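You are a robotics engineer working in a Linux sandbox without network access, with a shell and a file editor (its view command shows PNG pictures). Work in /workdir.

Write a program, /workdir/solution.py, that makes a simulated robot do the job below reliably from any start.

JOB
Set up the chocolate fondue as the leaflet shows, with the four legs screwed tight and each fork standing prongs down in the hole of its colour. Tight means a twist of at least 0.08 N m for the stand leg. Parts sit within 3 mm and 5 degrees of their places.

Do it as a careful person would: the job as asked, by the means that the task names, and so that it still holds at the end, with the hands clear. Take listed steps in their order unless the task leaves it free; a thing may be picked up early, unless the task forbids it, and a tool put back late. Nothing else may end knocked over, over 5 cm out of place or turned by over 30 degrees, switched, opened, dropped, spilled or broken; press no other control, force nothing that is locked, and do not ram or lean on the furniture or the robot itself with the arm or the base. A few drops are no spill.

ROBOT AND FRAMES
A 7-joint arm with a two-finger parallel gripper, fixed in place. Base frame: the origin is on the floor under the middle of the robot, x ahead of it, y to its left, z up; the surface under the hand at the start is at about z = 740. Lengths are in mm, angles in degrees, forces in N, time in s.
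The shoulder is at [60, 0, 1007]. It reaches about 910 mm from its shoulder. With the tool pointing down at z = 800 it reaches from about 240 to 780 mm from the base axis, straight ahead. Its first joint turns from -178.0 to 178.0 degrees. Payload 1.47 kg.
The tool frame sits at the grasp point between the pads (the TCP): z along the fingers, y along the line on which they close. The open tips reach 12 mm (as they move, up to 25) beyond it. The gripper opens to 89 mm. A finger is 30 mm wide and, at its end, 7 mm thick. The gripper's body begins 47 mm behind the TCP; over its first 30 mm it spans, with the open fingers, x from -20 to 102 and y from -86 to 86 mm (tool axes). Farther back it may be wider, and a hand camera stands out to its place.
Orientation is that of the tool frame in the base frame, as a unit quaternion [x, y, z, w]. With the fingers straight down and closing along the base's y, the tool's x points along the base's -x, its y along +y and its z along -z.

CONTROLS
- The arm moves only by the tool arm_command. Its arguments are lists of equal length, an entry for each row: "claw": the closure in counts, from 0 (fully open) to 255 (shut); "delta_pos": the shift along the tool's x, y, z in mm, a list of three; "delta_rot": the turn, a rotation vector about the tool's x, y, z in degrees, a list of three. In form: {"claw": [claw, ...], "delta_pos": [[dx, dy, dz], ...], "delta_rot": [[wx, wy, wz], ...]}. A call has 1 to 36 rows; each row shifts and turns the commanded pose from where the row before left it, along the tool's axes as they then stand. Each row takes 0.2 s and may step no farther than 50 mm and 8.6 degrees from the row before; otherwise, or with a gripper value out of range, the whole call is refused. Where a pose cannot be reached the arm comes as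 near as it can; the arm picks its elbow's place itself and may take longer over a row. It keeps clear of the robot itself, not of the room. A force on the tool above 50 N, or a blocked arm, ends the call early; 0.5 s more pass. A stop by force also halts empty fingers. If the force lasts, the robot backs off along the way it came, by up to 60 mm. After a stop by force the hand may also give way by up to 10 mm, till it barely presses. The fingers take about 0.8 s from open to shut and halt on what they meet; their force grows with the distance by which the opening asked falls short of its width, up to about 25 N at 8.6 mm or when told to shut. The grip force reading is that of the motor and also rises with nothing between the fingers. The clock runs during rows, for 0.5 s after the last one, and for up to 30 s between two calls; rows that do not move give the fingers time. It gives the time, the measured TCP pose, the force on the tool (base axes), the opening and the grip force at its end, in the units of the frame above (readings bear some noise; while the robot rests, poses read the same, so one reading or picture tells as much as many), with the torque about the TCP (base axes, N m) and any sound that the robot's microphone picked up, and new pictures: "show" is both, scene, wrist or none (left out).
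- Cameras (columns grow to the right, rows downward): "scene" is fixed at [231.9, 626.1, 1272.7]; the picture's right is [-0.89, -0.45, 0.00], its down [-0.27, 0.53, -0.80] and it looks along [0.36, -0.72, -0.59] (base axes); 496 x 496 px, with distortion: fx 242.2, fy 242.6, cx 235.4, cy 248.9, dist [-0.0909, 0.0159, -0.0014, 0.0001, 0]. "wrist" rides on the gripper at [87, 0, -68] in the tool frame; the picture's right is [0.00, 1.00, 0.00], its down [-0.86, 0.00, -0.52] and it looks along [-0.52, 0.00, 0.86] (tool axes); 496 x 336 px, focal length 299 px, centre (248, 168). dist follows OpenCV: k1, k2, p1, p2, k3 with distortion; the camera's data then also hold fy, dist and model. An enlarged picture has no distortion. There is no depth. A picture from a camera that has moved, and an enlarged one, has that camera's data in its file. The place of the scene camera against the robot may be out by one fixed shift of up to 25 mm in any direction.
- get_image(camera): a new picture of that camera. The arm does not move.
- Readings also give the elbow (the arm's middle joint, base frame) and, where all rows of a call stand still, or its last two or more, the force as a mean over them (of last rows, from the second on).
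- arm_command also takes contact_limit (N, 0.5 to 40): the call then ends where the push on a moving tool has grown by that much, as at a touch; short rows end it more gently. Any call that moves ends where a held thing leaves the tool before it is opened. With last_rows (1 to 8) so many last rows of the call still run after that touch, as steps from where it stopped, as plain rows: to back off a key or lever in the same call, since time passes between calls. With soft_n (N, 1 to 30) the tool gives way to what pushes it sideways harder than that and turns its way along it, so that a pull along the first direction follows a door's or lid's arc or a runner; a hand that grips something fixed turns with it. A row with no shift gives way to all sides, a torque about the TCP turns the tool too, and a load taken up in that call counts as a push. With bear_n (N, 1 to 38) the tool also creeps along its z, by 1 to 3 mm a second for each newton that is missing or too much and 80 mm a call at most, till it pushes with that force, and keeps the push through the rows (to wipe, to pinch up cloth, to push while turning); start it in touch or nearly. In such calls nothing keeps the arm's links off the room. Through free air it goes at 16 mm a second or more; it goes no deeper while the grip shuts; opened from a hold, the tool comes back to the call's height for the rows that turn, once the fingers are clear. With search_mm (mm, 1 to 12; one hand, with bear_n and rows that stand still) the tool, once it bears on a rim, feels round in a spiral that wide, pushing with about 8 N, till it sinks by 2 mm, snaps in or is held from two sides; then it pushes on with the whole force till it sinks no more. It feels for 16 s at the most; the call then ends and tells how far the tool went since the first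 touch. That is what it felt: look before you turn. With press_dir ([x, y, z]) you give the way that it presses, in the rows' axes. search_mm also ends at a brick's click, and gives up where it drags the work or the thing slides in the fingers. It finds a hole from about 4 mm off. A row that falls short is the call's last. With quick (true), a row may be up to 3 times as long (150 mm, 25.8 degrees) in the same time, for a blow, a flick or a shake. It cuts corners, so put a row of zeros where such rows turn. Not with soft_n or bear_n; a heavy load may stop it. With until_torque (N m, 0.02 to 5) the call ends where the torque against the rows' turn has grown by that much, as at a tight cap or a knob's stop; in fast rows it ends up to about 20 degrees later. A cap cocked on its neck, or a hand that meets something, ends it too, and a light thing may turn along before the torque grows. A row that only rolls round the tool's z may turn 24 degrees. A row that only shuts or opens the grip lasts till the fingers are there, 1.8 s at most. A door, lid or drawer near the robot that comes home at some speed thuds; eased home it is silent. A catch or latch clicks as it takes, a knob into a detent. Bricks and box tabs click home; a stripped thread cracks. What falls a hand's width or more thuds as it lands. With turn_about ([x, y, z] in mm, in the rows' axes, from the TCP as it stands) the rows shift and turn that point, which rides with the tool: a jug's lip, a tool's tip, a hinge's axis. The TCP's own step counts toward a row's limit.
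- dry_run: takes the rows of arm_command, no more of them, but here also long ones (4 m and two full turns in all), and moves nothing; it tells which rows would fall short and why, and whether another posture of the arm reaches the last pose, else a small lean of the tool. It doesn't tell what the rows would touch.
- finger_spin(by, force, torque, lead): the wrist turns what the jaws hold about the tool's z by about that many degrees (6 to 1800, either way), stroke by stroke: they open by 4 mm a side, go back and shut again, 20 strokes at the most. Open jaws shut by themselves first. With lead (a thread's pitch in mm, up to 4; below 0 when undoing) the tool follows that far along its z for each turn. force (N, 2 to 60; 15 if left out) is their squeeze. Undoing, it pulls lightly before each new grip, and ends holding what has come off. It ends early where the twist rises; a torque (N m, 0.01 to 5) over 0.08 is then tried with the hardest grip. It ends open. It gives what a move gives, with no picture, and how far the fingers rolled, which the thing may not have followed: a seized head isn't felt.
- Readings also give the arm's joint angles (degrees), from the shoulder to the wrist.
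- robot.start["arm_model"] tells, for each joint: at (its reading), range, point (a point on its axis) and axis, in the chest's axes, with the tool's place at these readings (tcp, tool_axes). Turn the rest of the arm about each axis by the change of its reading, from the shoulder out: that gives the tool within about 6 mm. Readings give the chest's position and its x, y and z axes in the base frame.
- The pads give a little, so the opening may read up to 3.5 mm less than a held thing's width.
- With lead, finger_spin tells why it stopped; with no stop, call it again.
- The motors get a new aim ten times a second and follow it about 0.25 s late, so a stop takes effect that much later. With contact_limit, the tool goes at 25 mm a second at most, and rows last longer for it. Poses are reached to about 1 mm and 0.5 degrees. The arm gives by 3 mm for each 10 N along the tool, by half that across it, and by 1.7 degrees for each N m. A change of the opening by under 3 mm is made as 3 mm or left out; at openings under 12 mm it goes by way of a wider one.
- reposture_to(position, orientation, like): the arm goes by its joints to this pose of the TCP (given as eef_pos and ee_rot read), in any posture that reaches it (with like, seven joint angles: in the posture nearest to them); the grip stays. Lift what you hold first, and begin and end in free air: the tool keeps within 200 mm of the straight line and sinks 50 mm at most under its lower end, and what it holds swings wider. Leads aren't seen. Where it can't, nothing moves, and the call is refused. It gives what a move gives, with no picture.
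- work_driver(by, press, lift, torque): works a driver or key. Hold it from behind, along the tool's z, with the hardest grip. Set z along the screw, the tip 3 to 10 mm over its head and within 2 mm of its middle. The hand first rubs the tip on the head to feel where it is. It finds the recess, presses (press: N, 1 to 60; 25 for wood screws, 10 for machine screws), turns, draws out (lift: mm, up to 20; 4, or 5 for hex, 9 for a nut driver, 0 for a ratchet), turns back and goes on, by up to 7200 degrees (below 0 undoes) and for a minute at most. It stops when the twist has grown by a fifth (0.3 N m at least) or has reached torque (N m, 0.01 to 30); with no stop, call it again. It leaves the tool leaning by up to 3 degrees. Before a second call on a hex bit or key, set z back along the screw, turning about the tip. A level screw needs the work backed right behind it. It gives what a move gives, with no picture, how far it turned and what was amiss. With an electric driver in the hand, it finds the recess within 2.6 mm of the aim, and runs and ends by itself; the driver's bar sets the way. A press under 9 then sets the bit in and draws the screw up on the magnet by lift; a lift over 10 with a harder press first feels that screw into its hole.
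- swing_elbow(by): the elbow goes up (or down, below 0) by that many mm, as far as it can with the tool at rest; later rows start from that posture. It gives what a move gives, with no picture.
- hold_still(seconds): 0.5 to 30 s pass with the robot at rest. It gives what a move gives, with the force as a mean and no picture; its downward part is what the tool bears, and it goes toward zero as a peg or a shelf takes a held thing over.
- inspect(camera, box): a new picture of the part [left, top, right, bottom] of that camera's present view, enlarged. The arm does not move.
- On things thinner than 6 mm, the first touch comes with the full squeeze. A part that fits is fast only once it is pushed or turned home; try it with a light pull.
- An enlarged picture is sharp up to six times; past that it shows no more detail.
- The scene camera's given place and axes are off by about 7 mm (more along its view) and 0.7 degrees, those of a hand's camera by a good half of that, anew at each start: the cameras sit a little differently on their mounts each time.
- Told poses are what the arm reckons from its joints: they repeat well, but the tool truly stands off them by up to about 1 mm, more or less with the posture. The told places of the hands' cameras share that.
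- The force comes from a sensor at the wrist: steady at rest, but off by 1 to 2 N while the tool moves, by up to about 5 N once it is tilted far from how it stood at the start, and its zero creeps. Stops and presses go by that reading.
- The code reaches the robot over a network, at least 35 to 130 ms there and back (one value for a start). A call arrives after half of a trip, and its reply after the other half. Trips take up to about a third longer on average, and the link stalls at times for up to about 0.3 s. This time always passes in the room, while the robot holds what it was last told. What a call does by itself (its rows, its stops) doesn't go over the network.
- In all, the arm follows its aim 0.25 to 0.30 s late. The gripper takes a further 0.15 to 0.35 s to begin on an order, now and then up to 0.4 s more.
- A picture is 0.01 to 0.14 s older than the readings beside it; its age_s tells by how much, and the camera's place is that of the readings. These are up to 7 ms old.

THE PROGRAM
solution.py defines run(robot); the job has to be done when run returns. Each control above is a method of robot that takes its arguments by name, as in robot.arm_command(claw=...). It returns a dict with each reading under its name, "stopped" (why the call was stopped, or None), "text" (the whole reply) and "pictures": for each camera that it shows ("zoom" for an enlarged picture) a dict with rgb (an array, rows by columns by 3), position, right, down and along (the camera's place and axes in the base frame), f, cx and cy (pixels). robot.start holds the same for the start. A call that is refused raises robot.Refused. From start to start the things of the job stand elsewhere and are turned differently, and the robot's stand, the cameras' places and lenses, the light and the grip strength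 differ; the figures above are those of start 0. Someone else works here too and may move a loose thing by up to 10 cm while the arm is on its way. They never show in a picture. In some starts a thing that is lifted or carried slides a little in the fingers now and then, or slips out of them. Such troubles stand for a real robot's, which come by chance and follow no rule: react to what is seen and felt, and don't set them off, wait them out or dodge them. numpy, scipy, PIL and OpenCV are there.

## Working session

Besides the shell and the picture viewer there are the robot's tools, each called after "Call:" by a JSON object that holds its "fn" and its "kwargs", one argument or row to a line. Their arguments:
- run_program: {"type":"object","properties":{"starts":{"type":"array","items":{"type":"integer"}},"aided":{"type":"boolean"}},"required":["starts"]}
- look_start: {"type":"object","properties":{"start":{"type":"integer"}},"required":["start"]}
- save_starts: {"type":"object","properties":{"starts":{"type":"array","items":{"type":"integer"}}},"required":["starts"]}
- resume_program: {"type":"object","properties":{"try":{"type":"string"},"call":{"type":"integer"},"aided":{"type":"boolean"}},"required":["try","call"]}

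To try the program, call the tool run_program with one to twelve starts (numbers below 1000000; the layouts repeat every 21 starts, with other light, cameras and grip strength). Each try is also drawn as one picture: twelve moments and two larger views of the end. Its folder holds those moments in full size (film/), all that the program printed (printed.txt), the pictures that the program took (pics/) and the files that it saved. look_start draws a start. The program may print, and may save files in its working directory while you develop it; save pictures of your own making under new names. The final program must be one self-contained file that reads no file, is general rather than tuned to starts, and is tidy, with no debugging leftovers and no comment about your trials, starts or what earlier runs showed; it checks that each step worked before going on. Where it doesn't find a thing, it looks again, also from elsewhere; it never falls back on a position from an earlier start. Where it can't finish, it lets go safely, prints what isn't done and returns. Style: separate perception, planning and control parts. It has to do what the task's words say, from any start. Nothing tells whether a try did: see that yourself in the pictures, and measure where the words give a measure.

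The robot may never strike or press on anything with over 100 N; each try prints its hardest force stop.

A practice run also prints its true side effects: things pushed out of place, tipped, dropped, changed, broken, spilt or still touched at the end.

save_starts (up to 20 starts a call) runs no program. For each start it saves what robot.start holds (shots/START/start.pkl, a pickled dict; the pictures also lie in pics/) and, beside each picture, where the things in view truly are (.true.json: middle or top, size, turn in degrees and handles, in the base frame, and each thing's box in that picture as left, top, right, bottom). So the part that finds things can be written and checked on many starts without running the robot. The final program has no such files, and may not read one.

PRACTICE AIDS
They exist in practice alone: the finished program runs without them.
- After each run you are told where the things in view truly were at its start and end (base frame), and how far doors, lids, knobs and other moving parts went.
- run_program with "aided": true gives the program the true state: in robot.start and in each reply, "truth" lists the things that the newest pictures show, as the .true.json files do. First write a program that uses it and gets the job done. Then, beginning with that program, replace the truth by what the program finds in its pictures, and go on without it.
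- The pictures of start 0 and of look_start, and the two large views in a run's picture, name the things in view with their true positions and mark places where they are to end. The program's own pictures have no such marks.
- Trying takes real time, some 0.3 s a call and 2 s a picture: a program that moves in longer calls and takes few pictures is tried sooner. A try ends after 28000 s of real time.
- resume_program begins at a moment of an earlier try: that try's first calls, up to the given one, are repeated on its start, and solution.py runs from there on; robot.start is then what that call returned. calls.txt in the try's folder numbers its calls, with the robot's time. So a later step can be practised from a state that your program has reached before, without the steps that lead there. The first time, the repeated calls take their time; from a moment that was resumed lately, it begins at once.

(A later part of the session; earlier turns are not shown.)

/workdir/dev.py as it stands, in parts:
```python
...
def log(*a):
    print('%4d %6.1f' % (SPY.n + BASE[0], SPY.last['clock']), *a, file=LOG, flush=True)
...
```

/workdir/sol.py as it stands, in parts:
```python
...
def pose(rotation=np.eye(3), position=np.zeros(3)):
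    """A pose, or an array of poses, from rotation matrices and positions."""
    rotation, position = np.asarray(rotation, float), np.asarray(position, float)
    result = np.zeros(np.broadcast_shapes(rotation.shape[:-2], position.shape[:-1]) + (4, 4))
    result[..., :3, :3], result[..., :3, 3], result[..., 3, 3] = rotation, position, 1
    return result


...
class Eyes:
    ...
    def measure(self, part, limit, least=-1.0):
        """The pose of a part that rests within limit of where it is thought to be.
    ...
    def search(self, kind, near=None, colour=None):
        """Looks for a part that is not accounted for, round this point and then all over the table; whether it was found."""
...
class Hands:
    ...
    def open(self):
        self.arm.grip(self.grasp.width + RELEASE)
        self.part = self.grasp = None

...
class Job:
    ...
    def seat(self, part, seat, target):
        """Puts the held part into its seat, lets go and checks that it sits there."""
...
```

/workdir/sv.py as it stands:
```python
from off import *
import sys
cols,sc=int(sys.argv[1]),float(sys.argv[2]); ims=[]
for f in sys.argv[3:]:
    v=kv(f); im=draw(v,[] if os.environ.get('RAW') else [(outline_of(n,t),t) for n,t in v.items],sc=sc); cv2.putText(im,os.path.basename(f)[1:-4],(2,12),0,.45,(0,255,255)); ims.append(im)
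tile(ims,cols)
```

```bash
cd /workdir && cat src/22_parts.py
```

```text
# ======================================================================================
# Perception: what the parts look like
# ======================================================================================


def revolve(profile, at=np.eye(4), pitch=3.5):
    """Points on the surface swept by a line of (radius, height) pairs turning about z."""
    points = []
    for (r0, z0), (r1, z1) in zip(profile, profile[1:]):
        for share in np.linspace(0, 1, int(np.hypot(r1 - r0, z1 - z0) / pitch) + 2):
            radius, count = r0 + share * (r1 - r0), int(2 * np.pi * max(r0, r1) / pitch) + 4
            points.append(radius * direction(np.arange(count) * 360 / count) + Z * (z0 + share * (z1 - z0)))
    return apply(at, np.vstack(points))


def circle(radius, height):
    return radius * direction(np.arange(0, 360, 20.0)) + Z * height


def strip(heights, offsets=(0,)):
    """Points along a rod's axis, and to either side of it as it lies."""
    height, offset = grid(heights, offsets)
    return np.outer(height, Z) + np.outer(offset, Y)


def is_orange(rgb):
    return (rgb[..., 0] > 1.5 * rgb[..., 1] + 3) & (rgb[..., 0] > 1.8 * rgb[..., 2] + 3)


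def is_yellowish(rgb):
    return (rgb[..., 1] > 1.25 * rgb[..., 2] + 5) & (rgb[..., 0] > 0.95 * rgb[..., 1]) & (rgb[..., 0] < 1.9 * rgb[..., 1])


def is_plain(rgb):
    return np.ptp(rgb, axis=-1) < 0.25 * rgb.max(-1) + 10


def is_white(rgb):
    return is_plain(rgb) & (rgb.mean(-1) > 110)


def is_dark(rgb):
    return is_plain(rgb) & (rgb.mean(-1) < 120)


def is_vivid(rgb):
    return np.ptp(rgb, axis=-1) > 0.35 * rgb.max(-1) + 10


def is_dyed(rgb):
    return is_vivid(rgb) | (rgb.min(-1) > 115)


def is_bare(rgb):
    """Whether it may be the table or the board."""
    red, green, blue = np.moveaxis(rgb, -1, 0)
    return ~is_vivid(rgb) | (red > green) & (green > 0.58 * red) & (blue > 0.43 * green)


def is_not(test):
    return lambda rgb: ~test(rgb)


@dataclass
class Rest:
    """A way in which a part can rest, and how to scan for it."""

    pose: np.ndarray
    height: float           # of its clearest edges
    yaws: tuple = (0,)
    cue: Outline = None     # what to scan for, if not the part's outline and patches
    patches: list = None


@dataclass(eq=False)
class Kind:
    """What parts of one kind have in common."""

    name: str
    count: int
    surface: np.ndarray     # points on it
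    outline: Outline
    patches: list           # (points on it, test of their colour)
    rests: list
    bright: tuple = None    # points on it that stand out against other points on or beside it
    sure: float = 0.5       # the likeness in a wide view that needs no closer look
    on_end: Outline = None  # its outline when it stands upright, if that differs

    def __post_init__(self):
        self.box = np.array([self.surface.min(0), self.surface.max(0)])
        self.middle = self.box.mean(0)

    def outline_at(self, poses):
        return self.on_end if self.on_end and upright(poses.reshape(-1, 4, 4)[0]) else self.outline

    @property
    def is_rod(self):
        return self in (LEG, FORK)


def lying(height, slope):
    """The pose of a rod that lies along x with its origin at this height."""
    return shift(z=TABLE + height) @ turn(Y, 90 - slope)


STANDING = shift(z=TABLE)
ANY_TURN = np.arange(0, 360, 5.0)
POT_HANDLE = shift(52, 0, 44) @ turn(Y, 85)
HANDLE_PATCH = [(strip(np.arange(104, 168, 4), (-2.5, 2.5)), is_dyed)]
HANDLE_CUE = Outline().sides((102, 168), 6.0, 16)
IN_RACK = lying(FORK_REST_HEIGHT, 0)

LEG = Kind(
    "leg", 4, revolve([(11.2, 0), (11.2, 9), (8, 13.4), (8, 70), (3.3, 70), (3.3, 79.5)]),
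    Outline().sides((1.5, 8), 11.25, 5).sides((9.7, 12.7), (10.7, 8.35), 3).sides((16, 68), 7.82, 10)
    .sides((71.5, 76.5), 3.35, 4).end(79.4, 2.3, True, 5).end(0, 11.25, False, 9).end(70.2, 7.82, True, 9),
    [(strip(np.arange(3, 68, 4), (-3, 3)), is_dark)],
    [Rest(lying(11.7, -3), 10, ANY_TURN), Rest(STANDING, 5, cue=Outline().rim(5, 11.5), patches=[(circle(9, 5), is_dark)])],
    bright=(strip([72.5, 74.5, 76.5], (-1.8, 0, 1.8)), strip([50, 56, 62, 66], (-4, 0, 4))), sure=1.0,
    on_end=Outline().sides((1.5, 8), 11.25, 3).sides((16, 68), 7.82, 10).end(0, 11.25, False, 7).end(9, 11.25, False, 9)
    .rim(70.2, 7.82, 24).rim(77.9, 3.35, 12).rim(79.5, 1.8, 8))
HOLDER = Kind(
    "tea light holder", 1, revolve([(23.5, 0), (23.5, 15.6), (19.5, 15.6)]),
    Outline().rim(15.6, 23.47).rim(15.6, 20.7).sides((2, 14), 23.5, 2).end(0, 23.3, False),
    [(circle(21.5, 16), is_yellowish), (circle(8, 12), is_yellowish)],
    [Rest(STANDING, 16)])
TEA_LIGHT = Kind(
    "tea light", 1, revolve([(19.2, 0), (19.2, 18), (0, 18)]),
    Outline().rim(18, 19.2, 48).sides((2, 16), 19.2, 5).end(0, 19, False, 12),
    [(circle(12, 16), is_white), (circle(5, 16), is_white)],
    [Rest(STANDING, 18)], on_end=Outline().rim(18, 19.2, 48))
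RING = Kind(
    "ring", 1, np.vstack([revolve([(68, 9.5), (68, 13.5), (44, 13.5)]), revolve([(56, 0), (57, 0)])]),
    Outline().rim(13.7, 68.2, 72).rim(12.9, 43.25, 48),
    [(circle(56, 13.5), is_dark)],
    [Rest(STANDING, 13.5)])
POT = Kind(
    "pot", 1, np.vstack([revolve([(38, 0), (53, 18), (52.4, 62), (48.8, 62), (48.8, 20), (35, 5)]),
                         revolve([(9, 0), (11, 62), (0, 66)], POT_HANDLE)]),
    Outline().rim(61.2, 52.35, 48).rim(61.2, 48.85, 48).sides((8, 58), (9.0, 11.5), 16, POT_HANDLE),
    [(circle(50.6, 62), is_not(is_plain)), (circle(25, 55), is_not(is_orange)),
     (apply(POT_HANDLE, strip(np.arange(10, 60, 5), (-4, 4))), is_orange)],
    [Rest(STANDING, 62, cue=Outline().rim(62, 52.4, 48).rim(62, 48.85, 48), patches=[(circle(25, 55), is_not(is_orange))])])
LID = Kind(
    "lid", 1, revolve([(47, 0), (53.3, 7), (53.3, 9), (8, 20), (13.1, 28), (13.1, 36), (9, 40), (0, 40)]),
    Outline().rim(7.4, 53.35, 72).rim(40.1, 9.05, 18).end(28, 13.1, False, 9, angles=(0, 180)),
    [(circle(40, 12), is_orange), (circle(25, 16), is_orange)],
    [Rest(STANDING, 7)])
DISH = Kind(
    "dish", 4, revolve([(27.7, 0), (27.7, 32), (24.2, 32), (24.2, 4)]),
    Outline().rim(32, 27.75, 48).rim(32, 25.3, 24).sides((4, 30), 27.75, 7).end(0.7, 27.2, False, 16),
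    [(circle(26, 32), is_white), (circle(10, 28), is_plain)],
    [Rest(STANDING, 32)], on_end=Outline().rim(32, 27.75, 48).rim(32, 25.3, 24))
FORK = Kind(
    "fork", 6, revolve([(3.5, 0), (3.5, 20), (2, 25), (2, 100), (6, 100), (6, 170)]),
    Outline().sides((105, 160), 6.0, 16).sides((28, 96), 1.6, 10).sides((3, 17), 3.3, 4)
    .end(99.7, 4.6, False, 7).end(169.3, 3.6, True, 7).sides((163, 168), (5.7, 4.0), 3),
    HANDLE_PATCH + [(strip([103, 105], (-2.5, 2.5)), is_dyed), (strip([165, 167], (-2, 2)), is_dyed),
                    (strip(np.arange(25, 96, 4), (-5, 0, 5)), is_bare)],
    [Rest(IN_RACK, FORK_REST_HEIGHT, ANY_TURN[:36], HANDLE_CUE, HANDLE_PATCH),
     Rest(lying(1, 2.2), 6, ANY_TURN[:36], HANDLE_CUE, HANDLE_PATCH)],
    bright=(strip(np.arange(104, 150, 5), (-3, 3)), strip(np.arange(104, 150, 5), (-11, 11))), sure=0.45,
    on_end=Outline().sides((105, 160), 6.0, 16).sides((68, 96), 1.6, 6).end(99.7, 4.6, False, 7)
    .end(169.3, 3.6, True, 7).sides((163, 168), (5.7, 4.0), 3))
KINDS = [POT, LID, RING, DISH, HOLDER, TEA_LIGHT, FORK, LEG]


def merit(views, kind, poses, blur):
    """The score of a part's outline at these poses, marked down where its colours are wrong."""
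    result = score(views, kind.outline_at(poses), poses, blur)
    in_hole = kind is FORK and kind.outline_at(poses) is FORK.on_end
    for points, test in HANDLE_PATCH if in_hole else kind.patches:
        pixels = [v.project(apply(poses, points)) for v in views]
        seen = [v.sees(uv) for v, uv in zip(views, pixels)]
        right = sum((test(sample(v.rgb, uv)) & s).sum(-1) for v, uv, s in zip(views, pixels, seen))
        result = result * np.clip((right + 0.5) / (0.7 * sum(s.sum(-1) for s in seen) + 0.5), 0.1, 1)
    if kind.bright and not in_hole:
        light, dark = (np.mean([sample(v.tone, v.project(apply(poses, p))) for v in views], axis=0) for p in kind.bright)
        hidden = ~np.any([v.sees(v.project(apply(poses, kind.bright[0]))) for v in views], axis=0)
        contrast = light - dark.mean(-2, keepdims=True)
        contrast = np.maximum(contrast.max(-1), (np.ptp(contrast, axis=-1) - 0.2) * (kind is FORK))
        result = result * np.where(hidden, 0.75, np.clip(0.3 + 1.2 * contrast, 0.3, 1)).mean(-1)
    return result


def surest(finds):
    """(likeness, thing) pairs in falling order."""
    return sorted(finds, key=lambda pair: -pair[0])


def showing(views, outline, at, least=0.6):
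    """Those of the views that show most of the outline."""
    return [v for v in views if outline.in_picture(at, v)[3].mean() >= least]


def likeness(views, kind, at, blur=0.8):
    """How sure it is, from 0 to 1, that the views show a part of this kind at this pose."""
    views = showing(views, kind.outline_at(at), at)
    return float(merit(views, kind, at, blur)) if views else 0.0


def upright(at):
    return at[2, 2] > 0.9


def pivot_of(kind, at):
    """The middle of what a part is best known by."""
    return np.zeros(3) if upright(at) else 135 * Z if kind is FORK else kind.middle


def first_guess(views, kind, start):
    """The pose near a scan's hit that also tells which way the part points."""
    if not upright(start):
        along, yaws = (span(21, 3), span(10, 5)) if kind is LEG else (span(36, 3), span(2, 2))
        poses = around(start, along, span(3, 3), np.r_[yaws, yaws + 180], pivot_of(kind, start))
    elif kind is POT:
        poses = around(start, [0], [0], np.arange(0, 360, 1.5))
    else:
        poses = around(start, span(3, 1.5), span(3, 1.5))
    return poses[np.argmax(merit(views, kind, poses, 1.5))]


def nearby(kind, start, limit, step):
    """Poses within limit of start in which a part can rest: shifted and turned on its support only."""
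    turns = not upright(start) or kind is POT
    return around(start, span(limit + step * turns, step), span(limit, step), span(turns * (step + limit / 2), step),
                  pivot_of(kind, start))


def settle(views, kind, start, limit):
    """The pose of a part that rests within limit of start."""
    poses = nearby(kind, start, limit, 1.5)
    at = poses[np.argmax(merit(views, kind, poses, 1.2))]
    return best_of(views, kind.outline_at(at), nearby(kind, at, 1, 0.5), 0.5)


def pinpoint(views, kind, start, limit):
    """The same to a fraction of a pixel, by the outline alone, and how well that matches."""
    outline, poses = kind.outline_at(start), nearby(kind, start, limit, 1.5)
    best = poses[np.argsort(-score(views, outline, poses, 1.2))[:4]]
    at = best_of(views, outline, np.concatenate([nearby(kind, t, 1, 0.5) for t in best]), 0.6)
    fine = fit(views, outline, at, [0.5, 0.5, 0, 0, 0, 0.5 * (not upright(at) or kind is POT)], reaches=(0.8, 0.6))
    matches = score(views, outline, np.array([at, fine]), 0.6)
    return (fine, matches[1]) if matches[1] > matches[0] - 0.03 else (at, matches[0])


def measured(view, kind, start, limit):
    """The same from one close view. A rod that lies may be farther off along its axis, or the other way round."""
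    at, match = pinpoint([view], kind, start, limit)
    for yaw, trust in ((0, 1.0), (180, 0.7)) if kind.is_rod and not upright(start) else ():
        poses = around(start, span(30, 2), span(limit, 1.5), yaw + span(9, 3), pivot_of(kind, start))
        other, better = pinpoint([view], kind, best_of([view], kind.outline, poses), 3)
        if trust * better > match:
            at, match = other, better
    return at, match


def vouched(views, kind, at):
    """The mean likeness of a part in all views that show it: they agree only at its true height."""
    sure = [likeness([v], kind, settle([v], kind, at, 1.5)) for v in showing(views, kind.outline, at, 0.7)]
    return sum(sure) / (len(sure) + 0.2)


def colour_of(view, kind, at):
    colours = view.colours(apply(at, kind.patches[0][0]))
    return np.median(colours, axis=0) if len(colours) else np.zeros(3)


def socket_outline():
    """The four sockets under the ring, as far as they show from a low angle."""
    outline = Outline()
    for x, y in STUDS:
        outline.sides((0.7, 8), 7.5, 6, shift(x, y)).end(0, 7.5, False, 13, shift(x, y), (10, 170))
    return outline


SOCKETS = socket_outline()
RING_FROM_LOW = Outline().rim(13.6, 68.1, 72).rim(13.2, 43.8, 48).end(9.3, 68.1, False, 24, angles=(20, 160)).sides((10, 13), 68.2, 3)
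RING_TURNS = np.arange(0, 90, 0.5)


def socket_matches(view, at):
    """How well a view from a low angle shows the sockets of the ring at this pose, for each of the ring's turns."""
    def shifted(start, limit):
        across = pose(view.camera[:3, :3], at[:3, 3])
        return across @ shift(*grid(span(limit, 0.5), span(limit, 0.5))) @ inverse(across) @ start

    def radius_of_sight(height):
        share = (at[2, 3] + height - points[..., 2:]) / (view.eye[2] - points[..., 2:])
        return np.linalg.norm((points + (view.eye - points) * share - at[:3, 3])[..., :2], axis=-1)

    at = best_of([view], RING_FROM_LOW, shifted(at, 5), 0.7)
    poses = shifted(at, 0.5)[:, None] @ turn(Z, RING_TURNS)
    uv, normals, scale, seen = SOCKETS.in_picture(poses, view)
    points = SOCKETS.edges(poses, view.eye)[0]
    radii = radius_of_sight(9), radius_of_sight(13.5)
    seen &= (np.minimum(*radii) > 69) | (np.maximum(*radii) < 42.5)
    values = dot(sample(view.field(0.6 / np.median(scale)), uv), doubled(normals))
    return np.max(np.sum(values * seen, -1) / np.maximum(seen.sum(-1), 20), axis=0)


def best_turn(matches):
    """The ring's turn that matches best, and by how much it beats all quite different ones."""
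    best = RING_TURNS[np.argmax(matches)]
    return best, matches.max() - matches[np.abs(wrap(RING_TURNS - best, 90)) > 8].max()


def as_gripped(view, kind, at):
    """The pose of a part that the fingers have closed on, and which still rests on its support."""
    outline, poses = kind.outline_at(at), around(at, span(3, 0.75), span(3, 0.75))
    near = poses[np.argmax(score([view], outline, poses, 1.0, least=0.3) * (1 - 0.03 * distance(poses, at)))]
    return fit([view], outline, near, [1, 1, 0, 0, 0, 0.5 * (not upright(at))], reaches=(1.5, 1, 0.7))


def in_hand(view, kind, at):
    """The pose of a held part that was at this one, and may have slid or swung between the pads since.

    Its distance from the camera shows only faintly, so it is taken to have crept straight down
    unless the picture clearly says otherwise.
    """
    def match(poses, blur):
        return score([view], outline, poses, blur, least=0.3)

    def best(downs, acrosses, swings, spread):
        down, across, swing = grid(downs, acrosses, swings)
        poses = pads @ shift(down, across) @ turn(Z, swing) @ inverse(pads) @ at
        doubt = 0.006 * np.abs(down) + 0.02 * np.abs(across) + 0.008 * np.abs(swing)
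        return fit([view], outline, poses[np.argmax(match(poses, 1.2) * (1 - doubt))], spread, pads, (2, 1.5, 1, 0.7))

    pads = frame(view.tool[:3, 1], -Z, apply(view.tool, 15 * Z))
    outline, sag = kind.outline_at(at), {LEG: 0.3, FORK: 0.3, POT: 1.0}.get(kind, 0)
    crept = best(np.arange(-1, 4.1, 1), [0], [0], [1, 0, 1, 0, sag, 0])
    slid = best(np.arange(-6, 18.1, 1.5), span(9, 1.5), span(16, 2), [1, 0.1, 0.5, 0, sag, 1])
    return slid if match(slid, 0.8) > 1.2 * match(crept, 0.8) + 0.05 else crept


POT_MOUTH = Outline().rim(61.2, 52.35, 96).rim(61.2, 48.85, 96)


def under_lid(view, at):
    """The pose of the pot, by the part of its mouth that shows beside the lid above it."""
    poses = around(at, span(3, 0.5), span(3, 0.5))
    near = poses[np.argmax(score([view], POT_MOUTH, poses, 1.0, least=0.1) * (1 - 0.03 * distance(poses, at)))]
    found = fit([view], POT_MOUTH, near, [1, 1, 0, 0, 0, 0], reaches=(1.5, 1, 0.7))
    return found if score([view], POT_MOUTH, found, 0.8, least=0.1) > 0.4 else at


def on_seat(views, kind, at):
    """The pose of a part that was put down at this one, which it may have missed, and how sure that is."""
    if kind is FORK:
        x, y, z = grid(span(6, 0.5), span(6, 0.5), span(6, 2))
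        outline, poses, spread = FORK.on_end, at @ shift(z=z) @ turn(X, x) @ turn(Y, y), [0.3, 0.3, 1, 1, 1, 0]
    else:
        outline, poses, spread = kind.outline_at(at), shift(*grid(span(5, 1), span(5, 1), span(8, 1))) @ at, [1, 1, 1, 1, 1, kind is POT]
    found = best_of(views, outline, poses, 1.0)
    if kind is POT:
        found = best_of(views, outline, found @ turn(Z, span(30, 0.5)), 1.0)
    found = fit(views, outline, found, spread, reaches=(2, 1.2, 0.8))
    return found, float(score(views, outline, found, 0.8))
```

```bash
cd /workdir && cat src/20_vision.py
```

```text
# ======================================================================================
# Perception: pictures, outlines and how they are matched
# ======================================================================================


def sample(image, uv):
    """The image's values at these (fractional) pixels."""
    flat = np.nan_to_num(uv).reshape(-1, 2).astype(np.float32)
    width = 4096
    padded = np.zeros((-(-len(flat) // width) * width, 2), np.float32)
    padded[:len(flat)] = flat
    values = cv2.remap(image, padded.reshape(-1, width, 2), None, cv2.INTER_LINEAR)
    return values.reshape((-1,) + image.shape[2:])[:len(flat)].reshape(uv.shape[:-1] + image.shape[2:])


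def edge_field(tone, blur):
    """The cosine and sine of twice the direction in which the colour changes at sharp edges.

    The size is near 1 at any clear edge, and near 0 on plain surfaces and in soft shadows.
    """
    detail = cv2.GaussianBlur(tone, (0, 0), blur) - cv2.GaussianBlur(tone, (0, 0), 2.5 * blur)
    gx = cv2.Sobel(detail, cv2.CV_32F, 1, 0) * blur / 8
    gy = cv2.Sobel(detail, cv2.CV_32F, 0, 1) * blur / 8
    xx, yy, xy = (gx * gx).mean(2), (gy * gy).mean(2), (gx * gy).mean(2)
    nearby = cv2.dilate(xx + yy, np.ones((2 * round(1.5 * blur) + 1,) * 2))
    return np.dstack([xx - yy, 2 * xy]) / (0.7 * (xx + yy) + 0.3 * nearby + (0.02 / blur ** 0.7) ** 2)[..., None]


class View:
    """A picture of the hand camera, with the camera's pose and the part that the fingers hide."""

    def __init__(self, picture, mount, tool, opening):
        self.rgb = np.asarray(picture["rgb"])[..., :3].astype(np.float32)
        self.tone = np.log(self.rgb + 10)
        axes = np.column_stack([picture[k] for k in ("right", "down", "along")])
        self.told = pose(Rotation.from_matrix(axes).as_matrix(), picture["position"])
        self.f, self.centre = picture["f"], np.array([picture["cx"], picture["cy"]]) - 0.5
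        self.tool, self.opening = tool, opening
        self.fields = {}
        self.mount(mount)

    def mount(self, correction):
        """Applies the correction of the camera's told pose, None while it is not known."""
        self.camera = self.told if correction is None else self.told @ correction
        self.eye = self.camera[:3, 3]
        margin = 5.0 if correction is None else 1.2
        self.clear = np.zeros(self.rgb.shape[:2], np.float32)
        self.clear[2:-2, 2:-2] = 1
        for box in corners(finger_boxes(self.opening) + [[-margin], [margin]]):
            self.hide(apply(self.tool, box))

    def hide(self, points):
        """Leaves out of all matching what lies behind a convex thing with these points."""
        points = points[self.depth(points) > 15]
        if len(points) > 3:
            cv2.fillConvexPoly(self.clear, cv2.convexHull(self.project(points).astype(np.int32)), 0)

    def cover(self, points):
        """The same for a thing of any shape, with points all over its surface."""
        marks = np.zeros_like(self.clear)
        uv = self.project(points[self.depth(points) > 15]).round().astype(int)
        uv = uv[np.all((uv >= 0) & (uv < marks.shape[::-1]), axis=1)]
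        marks[uv[:, 1], uv[:, 0]] = 1
        size = 2 * round(2.2 * self.f / max(np.median(self.depth(points)), 50)) + 1
        self.clear *= 1 - cv2.dilate(marks, cv2.getStructuringElement(cv2.MORPH_ELLIPSE, (size, size)))

    def depth(self, points):
        return (points - self.eye) @ self.camera[:3, 2]

    def project(self, points):
        local = (points - self.eye) @ self.camera[:3, :3]
        return local[..., :2] / np.maximum(local[..., 2:], 1e-3) * self.f + self.centre

    def ground(self, uv, height):
        """The points at this height that these pixels show."""
        uv = np.asarray(uv, float)
        rays = np.concatenate([(uv - self.centre) / self.f, np.ones_like(uv[..., :1])], -1)
        rays = rays @ self.camera[:3, :3].T
        return self.eye + rays * (height - self.eye[2]) / np.minimum(rays[..., 2:], -0.3)

    def sees(self, uv):
        return sample(self.clear, uv) > 0.99

    def field(self, blur):
        blur = round(max(blur, 1.0) * 2) / 2
        if blur not in self.fields:
            self.fields[blur] = edge_field(self.tone, blur)
        return self.fields[blur]

    def colours(self, points):
        uv = self.project(points)
        return sample(self.rgb, uv)[self.sees(uv)]


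class Outline:
    """The edges by which a thing shows in a picture, in its own frame.

    A row holds a point on an axis, the axis, a radius, an angle round the axis, a kind and a
    taper. Rims and lines are fixed on the thing; sides and ends make up the silhouette of a round
    body and depend on where it is seen from.
    """

    RIM, SIDE, TOP, BOTTOM, LINE = range(5)

    def __init__(self):
        self.rows = np.zeros((0, 13))

    def _add(self, kind, at, heights, radii, angles, taper=0.0):
        heights, radii, angles, kind, taper = (a.ravel() for a in np.broadcast_arrays(heights, radii, angles, kind, taper))
        centres = apply(at, np.outer(heights, Z))
        axes = np.tile(np.r_[at[:3, 2], at[:3, 0]], (len(heights), 1))
        rows = np.column_stack([centres, axes, radii, np.radians(angles), kind, taper])
        self.rows = np.vstack([self.rows, rows])
        return self

    def rim(self, height, radius, count=36, at=np.eye(4)):
        return self._add(self.RIM, at, height, radius, np.arange(count) * 360 / count)

    def sides(self, heights, radii, count=12, at=np.eye(4)):
        radii = np.broadcast_to(radii, 2)
        return self._add(self.SIDE, at, np.linspace(*heights, count)[:, None], np.linspace(*radii, count)[:, None],
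                         [0, 180], np.diff(radii) / np.diff(heights))

    def end(self, height, radius, top, count=7, at=np.eye(4), angles=(30, 150)):
        return self._add(self.TOP if top else self.BOTTOM, at, height, radius, np.linspace(*angles, count))

    def line(self, a, b, count):
        a, b = np.asarray(a, float), np.asarray(b, float)
        at = frame(b - a, np.cross(b - a, [0.1, 0.2, 1.0]), a)
        return self._add(self.LINE, at, np.linalg.norm(b - a) * (np.arange(count) + 0.5) / count, 0, 0)

    def edges(self, poses, eye):
        """Points and tangents of the edges, and which of them can show."""
        rotation = np.swapaxes(poses[..., :3, :3], -1, -2)
        centre = self.rows[:, :3] @ rotation + poses[..., None, :3, 3]
        axis, fixed = self.rows[:, 3:6] @ rotation, self.rows[:, 6:9] @ rotation
        radius, angle, kind, taper = self.rows[:, 9:].T
        sight = centre - eye
        along = dot(sight, axis)
        across = sight - axis * along[..., None]
        lean = np.minimum(radius / np.maximum(np.linalg.norm(across, axis=-1), 1e-6), 1)
        sign = (kind == self.TOP) * 1.0 - (kind == self.BOTTOM)
        side, rim = kind == self.SIDE, kind == self.RIM
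        toward = np.where(rim[:, None], fixed, -unit(across))
        share = np.where(side, lean, np.sin(angle) * np.where(sign == 0, 1, sign * np.sign(along)))
        sideways = np.where(side, np.sqrt(1 - lean ** 2), 1) * np.cos(angle)
        radial = toward * share[..., None] + np.cross(toward, axis) * sideways[..., None]
        tangent = np.where((side | (kind == self.LINE))[:, None], axis + taper[:, None] * radial, np.cross(axis, radial))
        shows = ~((side | (sign * along > 0)) & (lean > 0.6))
        return centre + radial * radius[:, None], tangent, shows

    def in_picture(self, poses, view):
        """Pixels and normals of the edges, their mm per pixel, and which are in view."""
        points, tangents, shows = self.edges(poses, view.eye)
        uv = view.project(points)
        normals = unit((view.project(points + 0.1 * tangents) - uv)[..., ::-1] * [1, -1])
        return uv, normals, view.depth(points) / view.f, shows & view.sees(uv)


def doubled(normals):
    """Normals of edges, in the form that an edge field has."""
    nx, ny = normals[..., 0], normals[..., 1]
    return np.stack([nx * nx - ny * ny, 2 * nx * ny], -1)


def score(views, outline, poses, blur=1.0, least=0.75):
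    """How well the outline at these poses matches the views; blur is in mm.

    An outline of which less than the share `least` is in view is marked down.
    """
    batch = 30000 // len(outline.rows)
    if poses.ndim == 3 and len(poses) > batch:
        return np.concatenate([score(views, outline, poses[i:i + batch], blur, least)
                               for i in range(0, len(poses), batch)])
    total, count = 0.0, 0.0
    for view in views:
        uv, normals, scale, seen = outline.in_picture(poses, view)
        values = sample(view.field(min(blur / max(np.median(scale), 0.05), 8)), uv)
        total = total + np.sum(dot(values, doubled(normals)) * seen, -1)
        count = count + seen.sum(-1)
    return total / np.maximum(count, max(least * len(outline.rows), 1))


def nearest_edges(view, outline, at, reach):
    """For each point of the outline, the best edge in the picture within reach (mm) of it."""
    uv, normals, scale, seen = outline.in_picture(at, view)
    reach = np.maximum(reach / np.maximum(scale, 0.02), 2.0)
    offsets = np.linspace(-1, 1, 33)
    line = uv[:, None] + normals[:, None] * (reach[:, None] * offsets)[..., None]
    tangents = normals[:, None, ::-1] * [1, -1]
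    step = normals[:, None] * np.maximum(reach / 10, 0.8)[:, None, None]
    change = np.mean([sample(view.tone, line + k * tangents + step) - sample(view.tone, line + k * tangents - step)
                      for k in (-2, -1, 0, 1, 2)], axis=0)
    strength = np.sqrt(np.mean(change ** 2, -1))
    peak = (strength[:, 1:-1] >= strength[:, :-2]) & (strength[:, 1:-1] > strength[:, 2:])
    merit = peak * np.sqrt(np.maximum(strength[:, 1:-1], 0)) * np.exp(-offsets[1:-1] ** 2)
    best, index = merit.argmax(1) + 1, np.arange(len(uv))
    before, top, after = (strength[index, best + k] for k in (-1, 0, 1))
    fraction = np.clip(0.5 * (before - after) / np.minimum(before - 2 * top + after, -1e-6), -0.5, 0.5)
    found = uv + normals * (reach * (offsets[best] + fraction / 16))[:, None]
    usable = seen & (merit.max(1) > 0) & view.sees(line[:, 0]) & view.sees(line[:, -1])
    return found, normals, scale, usable * np.clip(top / 0.2, 0, 1)


def refine(views, outline, place, spread, reaches):
    """The parameters for which the outline at place(parameters, view) lies on the views' edges.

    spread tells how far from zero each parameter is expected to be; 0 keeps it there.
    """
    spread = np.asarray(spread, float)
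    free = spread > 0

    def expand(scaled):
        parameters = np.zeros(len(spread))
        parameters[free] = scaled * spread[free]
        return parameters

    def residuals(scaled, matches, width):
        parts = []
        for view, (found, normals, scale, weight) in zip(views, matches):
            points = outline.edges(place(expand(scaled), view), view.eye)[0]
            miss = dot(view.project(points) - found, normals) * scale / width
            parts.append(np.sqrt(weight * np.log1p(miss ** 2)) * np.sign(miss))
        return np.concatenate(parts + [scaled])

    scaled = np.zeros(free.sum())
    for reach in reaches:
        matches = [nearest_edges(v, outline, place(expand(scaled), v), reach) for v in views]
        scaled = least_squares(residuals, scaled, args=(matches, reach / 4), max_nfev=8).x
    return expand(scaled)


def fit(views, outline, start, spread, axes=None, reaches=(3, 2, 1.2, 0.8)):
    """The pose near start at which the outline fits best.

    spread is given along and about the axes of the pose `axes`: the room's, at the thing's
    origin, unless given.
    """
    axes = pose(position=start[:3, 3]) if axes is None else axes
    rest = inverse(axes) @ start
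    return axes @ nudge(refine(views, outline, lambda p, _: axes @ nudge(p) @ rest, spread, reaches)) @ rest


def around(start, along, across, yaws=(0,), pivot=np.zeros(3)):
    """Poses near start: shifted along and across its axis on the level, and turned about the pivot."""
    dx, dy, yaw = grid(along, across, yaws)
    centre = pose(position=apply(start, pivot)) @ turn(Z, heading(start[:3, 2]))
    return centre @ shift(dx, dy) @ turn(Z, yaw) @ inverse(centre) @ start


def best_of(views, outline, poses, blur=1.5):
    return poses[np.argmax(score(views, outline, poses, blur))]


class TopView:
    """A view redrawn as seen from straight above, true to scale in the plane at one height."""

    def __init__(self, view, height, cell):
        rows, columns = view.rgb.shape[:2]
        seen = view.ground([[0, 0], [columns, 0], [0, rows], [columns, rows]], height)[:, :2]
        low, high = np.clip([seen.min(0) - 20, seen.max(0) + 20], view.eye[:2] - 500, view.eye[:2] + 500)
        self.x, self.y = np.meshgrid(*(np.arange(a, b + 8 * cell, cell) for a, b in zip(low, high)))
        uv = view.project(np.dstack([self.x, self.y, np.full_like(self.x, height)]))
        valid = cv2.erode(view.sees(uv).astype(np.float32), np.ones((5, 5)))
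        self.cell, self.rgb = cell, sample(view.rgb, uv)
        self.edges = edge_field(np.log(self.rgb + 10), 1.0) * valid[..., None]

    def gather(self, image, points, weights=1.0):
        """For each cell, the weighted mean of the image at these points round it."""
        cells = np.round(points[:, :2] / self.cell).astype(int)
        low, high = np.minimum(cells.min(0), 0), np.maximum(cells.max(0), 0)
        kernel = np.zeros((high - low + 1)[::-1], np.float32)
        np.add.at(kernel, tuple((cells - low).T[::-1]), weights / len(cells))
        return cv2.filter2D(image, -1, kernel, anchor=tuple(map(int, -low)), borderType=cv2.BORDER_CONSTANT)


def scan(view, outline, patches, poses, height, threshold, cell=1.8, depth=10.0):
    """(match, pose) where a thing with this outline and these colour patches may lie, the best first.

    The poses are those that are given, shifted on the level. Only edges within depth of this height count.
    """
    top = TopView(view, height, cell)
    centred = [shift(*-apply(at, outline.rows[:, :3].mean(0))[:2]) @ at for at in poses]
    masks = [test(top.rgb).astype(np.float32) for _, test in patches]
    best, which = np.full(top.x.shape, -1.0), np.zeros(top.x.shape, int)
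    for index, at in enumerate(centred):
        points, tangents, _ = outline.edges(at, 1e5 * Z)
        level = np.abs(points[:, 2] - height) < depth
        weights = doubled(unit(np.cross(tangents[level], Z)))
        match = sum(top.gather(top.edges[..., i], points[level], weights[:, i]) for i in (0, 1))
        for mask, (spots, _) in zip(masks, patches):
            match *= np.minimum(top.gather(mask, apply(at, spots)) / 0.7, 1)
        which[match > best] = index
        best = np.maximum(best, match)
    peaks = np.argwhere((best > threshold) & (best >= cv2.dilate(best, np.ones((13, 13)))))
    peaks = sorted(map(tuple, peaks), key=lambda p: -best[p])
    return [(best[p], shift(top.x[p], top.y[p]) @ centred[which[p]]) for p in peaks]
```

```bash
cd /workdir && cat off.py t23.py; python3 sv.py 4 .75 runs/025_start3005/v{128,129,130,131}_*.pkl; cat src/25_board.py | sed -n 150,299p
```

```text
import pickle,glob,time,os
from sol import *
np.set_printoptions(precision=2,suppress=True,linewidth=170)
DS=[f'runs/008_start{i}' for i in range(10)]+[f'runs/009_start{i}' for i in range(10,20)]
def loadv(f,mount=None):
    p=pickle.load(open(f,'rb')); return View(p,mount,pose(p['tool'][1],p['tool'][0]),p['width'])
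def truth(d): return pickle.load(open(d+'/truth.pkl','rb'))
def draw(view,items,gamma=0.7,sc=1):
    im=(255*(view.rgb/255)**gamma).astype(np.uint8)[:,:,::-1].copy()
    im[view.clear<.5]=(im[view.clear<.5]*[1,0.8,0.8]+[25,0,0]).clip(0,255)
    if sc!=1: im=cv2.resize(im,None,fx=sc,fy=sc,interpolation=cv2.INTER_CUBIC)
    for o,t in items:
        uv,n,s,seen=o.in_picture(t,view)
        for p in uv[seen]: cv2.circle(im,tuple(int(round(((x+.5)*sc-.5)*8)) for x in p),7,(0,255,0),-1,shift=3)
    return im
def tile(ims,cols,f='v/a.png'):
    h=max(i.shape[0] for i in ims);w=max(i.shape[1] for i in ims)
    M=np.zeros((-(-len(ims)//cols)*h,cols*w,3),np.uint8)
    for k,i in enumerate(ims): M[k//cols*h:k//cols*h+i.shape[0],k%cols*w:k%cols*w+i.shape[1]]=i
    cv2.imwrite(f,M)
def rims(V,c,rr,zz,n=6,thr=0.35):
    out=[]
    H=np.zeros((len(rr),len(zz)))
    for i,r in enumerate(rr):
        o=Outline().rim(0,r,48); P=c@shift(z=zz); tot=0;cnt=0
        for v in V:
            uv,nr,sc,seen=o.in_picture(P,v)
            g=np.sqrt(np.mean((sample(v.tone,uv+nr)-sample(v.tone,uv-nr))**2,-1)); tot=tot+(np.sqrt(g)*seen).sum(-1); cnt=cnt+seen.sum(-1)
        H[i]=tot/np.maximum(cnt,1)
    pk=np.argwhere((H>=cv2.dilate(H,np.ones((7,7)))))
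    pk=sorted(map(tuple,pk),key=lambda p:-H[p])[:n]
    return [(round(float(rr[i]),2),round(float(zz[j]),2),round(float(H[i,j]),2)) for i,j in pk]
KN={k.name:k for k in KINDS}
def kv(f):
    p=pickle.load(open(f,'rb')); v=View.__new__(View); v.__dict__.update(p['view']); v.rgb=v.rgb.astype(np.float32); v.tone=np.log(v.rgb+10); v.clear=v.clear.astype(np.float32); v.items=p['items']; v.truth=p['truth']; return v
def outline_of(n,t): return BOARD_MARKS if n=='board' else KN[n].outline_at(t)
from off import *
import sys
def load_scene(f):
    d=pickle.load(open(f,'rb')); S=Scene.__new__(Scene); S.__dict__.update(d['scene']); parts=[]
    for q in S.parts:
        p=Part.__new__(Part); p.__dict__.update(q); p.kind=KN[q['kind']]; parts.append(p)
    S.parts=parts; S.failed_grasps=[]; return S
if __name__=='__main__':
  for f in sys.argv[1:]:
    S=load_scene(f)
    for p in S.parts:
        if p.kind in (FORK,LEG): print(p.kind.name,p.middle,'%.0f'%heading(p.at[:3,2]),p.colour,p.placed)
               *((shift(x, y), [-2.5, -2.5, BOARD_TOP], [2.5, 2.5, STUD_TOP]) for x, y in STUDS)]
RACK_BOXES = [(shift(), [38, -28, 0], [160, 28, 9]), (shift(), [38, -28, 0], [48, 28, 27]),
              (shift(), [150, -28, 0], [160, 28, 27])]


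def find_fixture(views, fixture, board):
    at = board @ shift(*fixture.near)
    for along, across, yaws, blur in ((span(50, 3), span(48, 8), span(4, 2), 4), (span(4, 1), span(30, 2), span(2, 1), 2)):
        dx, dy, yaw = grid(along, across, yaws)
        at = best_of(views, fixture.outline, at @ shift(dx, dy) @ turn(Z, yaw), blur)
    return at


# ======================================================================================
# Perception: the scene as it is known
# ======================================================================================


def box_points(at, low, high, pitch=None):
    """Points on the top and the sides of a box; large boxes get fewer."""
    size = np.subtract(high, low)
    pitch = pitch or (4 if size.max() < 200 else 8 if size.max() < 800 else 200)
    x, y, z = grid(*(np.linspace(a, b, int((b - a) / pitch) + 2) for a, b in zip(low, high)))
    outside = np.isin(x, (low[0], high[0])) | np.isin(y, (low[1], high[1])) | (z == high[2])
    return apply(at, np.column_stack([x, y, z])[outside])


@dataclass(eq=False)
class Part:
    kind: Kind
    at: np.ndarray
    colour: np.ndarray = None
    floor: float = TABLE    # the height of what it rests on while it is loose
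    askew: bool = False     # whether it lies so that it has to be set on the table before it can go in
    placed: bool = False
    moves: int = 0          # how often it was put down on the table to be taken anew
    keyed: bool = False     # whether it is known how a ring's sockets are turned

    @property
    def middle(self):
        return apply(self.at, self.kind.middle)

    @property
    def points(self):
        return apply(self.at, self.kind.surface)


def overlap(a, b):
    """Whether two parts would be in each other's way; the large ones overhang their feet, and rods may cross."""
    if np.linalg.norm(a.middle - b.middle) > 200 or {a.kind, b.kind} == {LEG, FORK}:
        return False
    cores = [apply(p.at, np.outer(np.linspace(0.1, 0.9, 25) * p.kind.box[1, 2], Z))[:, :2] for p in (a, b)]
    radii = [min(p.kind.box[1, 1], 8 if p.kind is LEG else 99) for p in (a, b)]
    return np.linalg.norm(cores[0][:, None] - cores[1], axis=-1).min() < sum(radii) - (14 if max(radii) > 40 else 3)


def footprint(at, boxes):
    """What a fixed thing covers of the table: that is its first box."""
    return inverse(at), np.array(boxes[0][1:])[:, :2]


class Scene:
    """The board, the fixtures and the parts."""

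    BOARD_POINTS = np.vstack([box_points(*box) for box in BOARD_BOXES])

    def __init__(self, board):
        self.board, self.hole_colours = board, None
        self.parts, self.footprints, self.racks, self.solid = [], [], [], np.zeros((0, 3))
        self.failed_grasps = []

    def add_boxes(self, at, boxes):
        self.solid = np.vstack([self.solid] + [box_points(at @ t, low, high) for t, low, high in boxes])
        (self.racks if boxes is RACK_BOXES else self.footprints).append(footprint(at, boxes))

    def add(self, part):
        self.parts.append(part)
        if part.kind is FORK and abs(part.middle[2] - part.floor - FORK_REST_HEIGHT) < 3:
            self.add_boxes(shift(*part.at[:2, 3], TABLE) @ turn(Z, heading(part.at[:3, 2])), RACK_BOXES)

    def move_board(self, board):
        for part in self.parts:
            if part.placed:
                part.at = board @ inverse(self.board) @ part.at
        self.board = board

    def is_open(self, points, margin, racks=True):
        """Whether these points lie over the bare table, this far from its edge and all fixed things."""
        result = True
        for back, (low, high) in [footprint(self.board, BOARD_BOXES)] + self.footprints + (self.racks if racks else []):
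            local = apply(back, points)[..., :2]
            result &= ~np.all((local > low - margin) & (local < high + margin), axis=-1)
        return result

    def has_room_for(self, part, shares=(0.2, 0.7)):
        """Whether a loose part can lie so, judging by the points at these shares of its length."""
        spots = apply(part.at, np.outer(shares, part.kind.box[1, 2] * Z))
        if part.floor > TABLE:
            supported = np.all(np.abs(apply(inverse(self.board), spots)[:, :2]) < BOARD_HALF)
        else:
            racked = part.kind is FORK and spots[0, 2] > TABLE + FORK_REST_HEIGHT - 3
            supported = self.is_open(spots, 6, not racked).all()
        return (supported and np.linalg.norm((part.middle - SHOULDER)[:2]) < 930
                and not any(overlap(part, other) for other in self.parts))

    def floor_under(self, point):
        """The height of the highest thing below and round this point."""
        offsets = self.obstacles() - point
        below = offsets[(np.linalg.norm(offsets[:, :2], axis=1) < 14) & (offsets[:, 2] < -3), 2]
        return max(point[2] + below.max(initial=-np.inf), TABLE)

    def could_rest(self, kind, at, play):
        """Whether a part at this pose would be borne by something, and not sunk into the table or the board."""
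        points = apply(at, kind.surface[::3])
        over_board = np.all(np.abs(apply(inverse(self.board), points)[:, :2]) < np.subtract(BOARD_HALF, play), axis=1)
        above = (points[:, 2] - TABLE - (BOARD_TOP - 6) * over_board).min()
        return above > -play and (above < play + 6 * over_board.any()
                                  or cKDTree(points).query(self.obstacles(), distance_upper_bound=play + 3)[0].min() < np.inf)

    def obstacles(self, without=None):
        return np.vstack([self.solid, apply(self.board, self.BOARD_POINTS)]
                         + [p.points for p in self.parts if p is not without])

    def lacks(self, kind):
        return kind.count - sum(p.kind is kind for p in self.parts)

    def loose(self, kind):
        return [p for p in self.parts if p.kind is kind and not p.placed]


def find_parts(views, kind, scene, floors=(TABLE,), least=0.15):
    """(likeness, part) for further parts of this kind that the views show resting at these heights, the surest first."""
    found = []
    for view, rest, floor in itertools.product(views, kind.rests, floors):
        if floor > TABLE and rest.pose is IN_RACK:
            continue
        poses = turn(Z, np.asarray(rest.yaws, float)) @ shift(z=floor - TABLE) @ rest.pose
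        starts = scan(view, rest.cue or kind.outline_at(poses), rest.patches or kind.patches, poses, floor + rest.height, 0.12)
        for start in [at for _, at in starts if scene.has_room_for(Part(kind, at, floor=floor), [0.7])][:3 + 2 * kind.count]:
            at = first_guess([view], kind, start)
            if merit([view], kind, at, 1.5) > 0.5 * least:
                at = settle([view], kind, at, 1.5 if upright(at) else 3)
                sureness = vouched(views, kind, at) if kind is FORK else likeness([view], kind, at)
                usual = rest is kind.rests[0] and floor == TABLE
                found.append((sureness * (1 if usual else 0.75), Part(kind, at, colour_of(view, kind, at), floor)))
    kept = []
    for sureness, part in surest(found):
        if sureness > least and scene.has_room_for(part) and not any(overlap(part, other) for _, other in kept):
            kept.append((sureness, part))
    return kept
```

View /workdir/v/a.png

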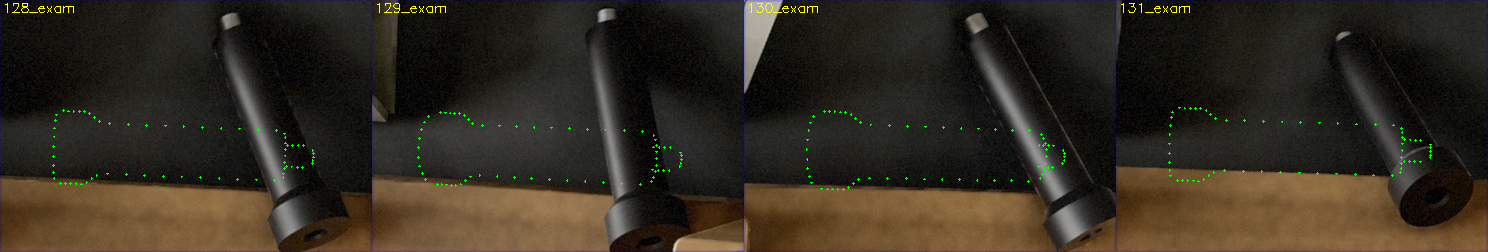

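```bash
cd /workdir && cat > f.sh <<'E'
#!/bin/bash
awk -v a=$2 -v b=$3 '$1>=a && $1<=b' runs/$1/log.txt | grep -v "${X:-reposture True\|above\|measure.* ok}" | sed 's/  */ /g; s/\[ /[/g; s/mean force.*the tool went since the first touch//; s/; the commanded pose.*//' | cut -c1-${4:-200}
E
chmod +x f.sh; ./f.sh 025_start123 1190 1345; echo; ./f.sh 025_start153 1040 1125
```

```text
1190 2388.2 gripped w11.9 [-0.2 0.8 -0.3] [-0. 0. 0.1] 0.56 v208
1193 2396.6 in_hand w11.9 [-0.6 0.1 -0.1] [-0. -0. 0.] 0.59 0.63 v209 T[e fork [4.8 -3. 0.1] y-157.0 t5]
1203 2408.1 lowered 58.8 touch [87. 92. -80. 91. -25. 46. 116.]
1204 2425.3 > arm_command {'bear_n': 5, 'search_mm': 4} | : [0.1, -2.2, -1.4]
1204 2425.3 settled [-0.3 -2. -1.9]
1207 2427.4 in_hand w11.9 [-0.4 0.3 -0.1] [-0. 0. 0.2] 0.53 0.59 v210 T[e fork [4.6 -3. 3. ] y-157.0 t6]
1217 2439.1 lowered 56.7 touch [86. 92. -80. 90. -25. 46. 116.]
1218 2456.5 > arm_command {'bear_n': 5, 'search_mm': 4} | : [5.2, 4.5, -80.2]
1218 2456.5 settled [5. 4.5 -80.5]
1221 2460.0 in_hand w11.9 [-0.2 0.2 -0. ] [0. -0. -0.2] 0.51 0.54 v211 T[e fork [6. -4.3 4. ] y-155.0 t9]
1230 2471.0 lowered 55.0 touch [87. 92. -80. 90. -25. 47. 116.]
1231 2494.4 > arm_command {'bear_n': 5, 'search_mm': 4} | : [7.3, 6.9, -76.0]
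1231 2494.4 settled [7.1 6.9 -75.9]
1232 2496.6 TROUBLE the middle left fork does not go in | ['fill', 'install', 'seat', 'insert'] [696. 223.5 959.3] w11.6
1238 2504.3 in_hand w11.6 [4.5 0. 0.7] [-0.4 9.3 -0.1] 0.42 0.74 v213 T[e fork [1.8 1.4 -1.4] y-175.0 t80]
1248 2516.7 lowered -0.7 touch [99. 32. -54. 127. 34. 41. 104.]
1260 2538.4 track [0.1 0.5] 0.00 s0.68 n175 v215
1263 2542.9 plan fork c60 w12 h124 ln6 sk0 cam-1 tilt83 END [40. 7. 2. 133. 5. 38. -59.] cpu 234
1276 2562.3 gripped w11.6 [-1.1 -0.2 -0.1] [-0. -0. 0.3] 0.71 v218
1279 2569.0 in_hand w11.6 [0.6 -0.1 0.1] [-0. 0. 0.3] 0.32 0.42 v219 T[e fork [-0.8 2.3 -2.3] y-162.0 t2]
1289 2580.4 lowered 61.0 touch [61. 62. -39. 66. -50. 80. -65.]
1290 2597.6 > arm_command {'bear_n': 5, 'search_mm': 4} | : [-0.5, 0.1, -1.1]
1290 2597.6 settled [-0.6 0.4 -1. ]
1293 2599.7 in_hand w11.6 [-5.3 -0.3 -0.6] [-0. -16. -0.] 0.42 0.52 v220 T[e fork [-6.7 12.6 -9.7] y-163.0 t4]
1301 2615.1 lowered 1.8 touch [56. 58. -31. 68. -43. 74. -66.]
1311 2630.0 track [-0.1 -0.2] -0.00 s0.68 n147 v221
1312 2630.0 on_seat fork [-0.2 -0.1 1.2] [-0.4 -6.9 -0.2] 0.20 ['v222', 'v223'] 
1312 2630.0 TROUBLE the fork is not where it was | ['fill', 'install', 'seat', 'check_seat'] [593.6 75.5 1008.3] w88.7
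1316 2635.4 track [0. 0.1] 0.01 s0.68 n168 v224
1317 2636.4 STATE search
1329 2650.3 searchviews ['v225', 'v226', 'v227', 'v228']
1345 2675.1 examined fork 0.48 [730.5 278.6 762.8] tilt94 B ['v229', 'v230', 'v231', 'v232'] T[e fork [0.5 0.4 -3.8] y15.0 t99]

1048 2071.2 lowered 57.6 touch [20. 54. -11. 70. 90. 100. -126.]
1049 2088.4 > arm_command {'bear_n': 5, 'search_mm': 4} | : [-0.5, 0.3, -1.2]
1049 2088.4 settled [-0.6 0.3 -1. ]
1052 2090.5 in_hand w11.6 [1.7 -0.2 -0.1] [-0. 0. -0.] 0.37 0.45 v179 T[e fork [2.2 -5.4 1.6] y34.0 t7]
1060 2100.1 lowered 58.0 touch [18. 54. -8. 70. 87. 98. -125.]
1061 2117.3 > arm_command {'bear_n': 5, 'search_mm': 4} | : [2.4, -0.9, -3.4]
1061 2117.3 settled [2.4 -1.2 -3.3]
1064 2119.4 in_hand w11.6 [2.7 0.3 -0.2] [0. 0. 0.1] 0.22 0.41 v180 T[e fork [4.4 -11.7 0.5] y33.0 t14]
1073 2130.4 lowered 57.1 touch [16. 54. -5. 70. 85. 98. -126.]
1074 2144.3 > arm_command {'bear_n': 5, 'search_mm': 4} | : [-3.4, -3.0, -62.6] ; stopped in row 3: it sank and bears again, or is held from two sides
1074 2144.3 settled [-3.5 -2.6 -62.6]
1082 2155.3 track [0.3 0.1] -0.01 s0.64 n189 v181
1083 2155.3 on_seat fork [0.1 0.1 5.4] [-4.2 -7.4 -0.3] 0.18 ['v182', 'v183'] 
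1083 2155.3 TROUBLE the fork is not where it was | ['fill', 'install', 'seat', 'check_seat'] [435.6 406.8 1007. ] w88.8
1087 2160.9 track [0.1 -0.2] -0.00 s0.65 n222 v184
1088 2161.9 STATE search
1100 2176.0 searchviews ['v185', 'v186', 'v187', 'v188']
1114 2205.1 examined fork 0.13 [441.7 576.3 844.6] tilt10 B ['v189', 'v190', 'v191', 'v192'] T[e fork [16.3 -30.3 4.4] y-95.0 t3]
```

```bash
cd /workdir && cat > t51.py <<'E'
import re,glob,sys
n=0;miss=0
for d in sorted(glob.glob('runs/02[2-9]_start*')+glob.glob('runs/03*_start*')):
    if not re.search(sys.argv[1],d): continue
    try: L=open(d+'/log.txt').read().split('\n')
    except: continue
    cur=None; seat=''; out=[]
    for l in L:
        l=re.sub(r'  *',' ',l).replace('[ ','[')
        if 'STATE ====' in l: seat=l.split('==== ')[1]
        if ' plan ' in l:
            cur=None
            if 'plan fork' in l and 'END' in l: cur=[l.split()[0],seat[:-5],re.search(r'ln\S+',l).group(0),re.search(r'cam\S+ tilt\d+',l).group(0)]; out.append(cur)
        elif cur:
            if 'lowered' in l: cur.append('L'+l.split()[3])
            if 'settled' in l: cur.append('S'+l.split('settled ')[1].replace(' ',','))
            if 'on_seat' in l: cur.append('seat'+re.search(r' (-?\d\.\d\d) \[\'',l).group(1))
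            if 'TROUBLE' in l: cur.append('!'+l.split('TROUBLE')[1][:22].replace(' ','_'))
    for c in out:
        ls=[x for x in c[4:] if x[0]=='L']
        if not ls: continue
        n+=1
        if float(ls[0][1:])>5 or any('!' in x for x in c): miss+=1; print(d[5:].replace('_start','/'),*c)
print(n,miss)
E
python3 t51.py '02[45]_start1?..$' | cut -c1-200
```

```text
Traceback (most recent call last):
  File "/workdir/t51.py", line 13, in <module>
    if 'plan fork' in l and 'END' in l: cur=[l.split()[0],seat[:-5],re.search(r'ln\S+',l).group(0),re.search(r'cam\S+ tilt\d+',l).group(0)]; out.append(cur)
                                                                    ^^^^^^^^^^^^^^^^^^^^^^^^^^^
AttributeError: 'NoneType' object has no attribute 'group'
```

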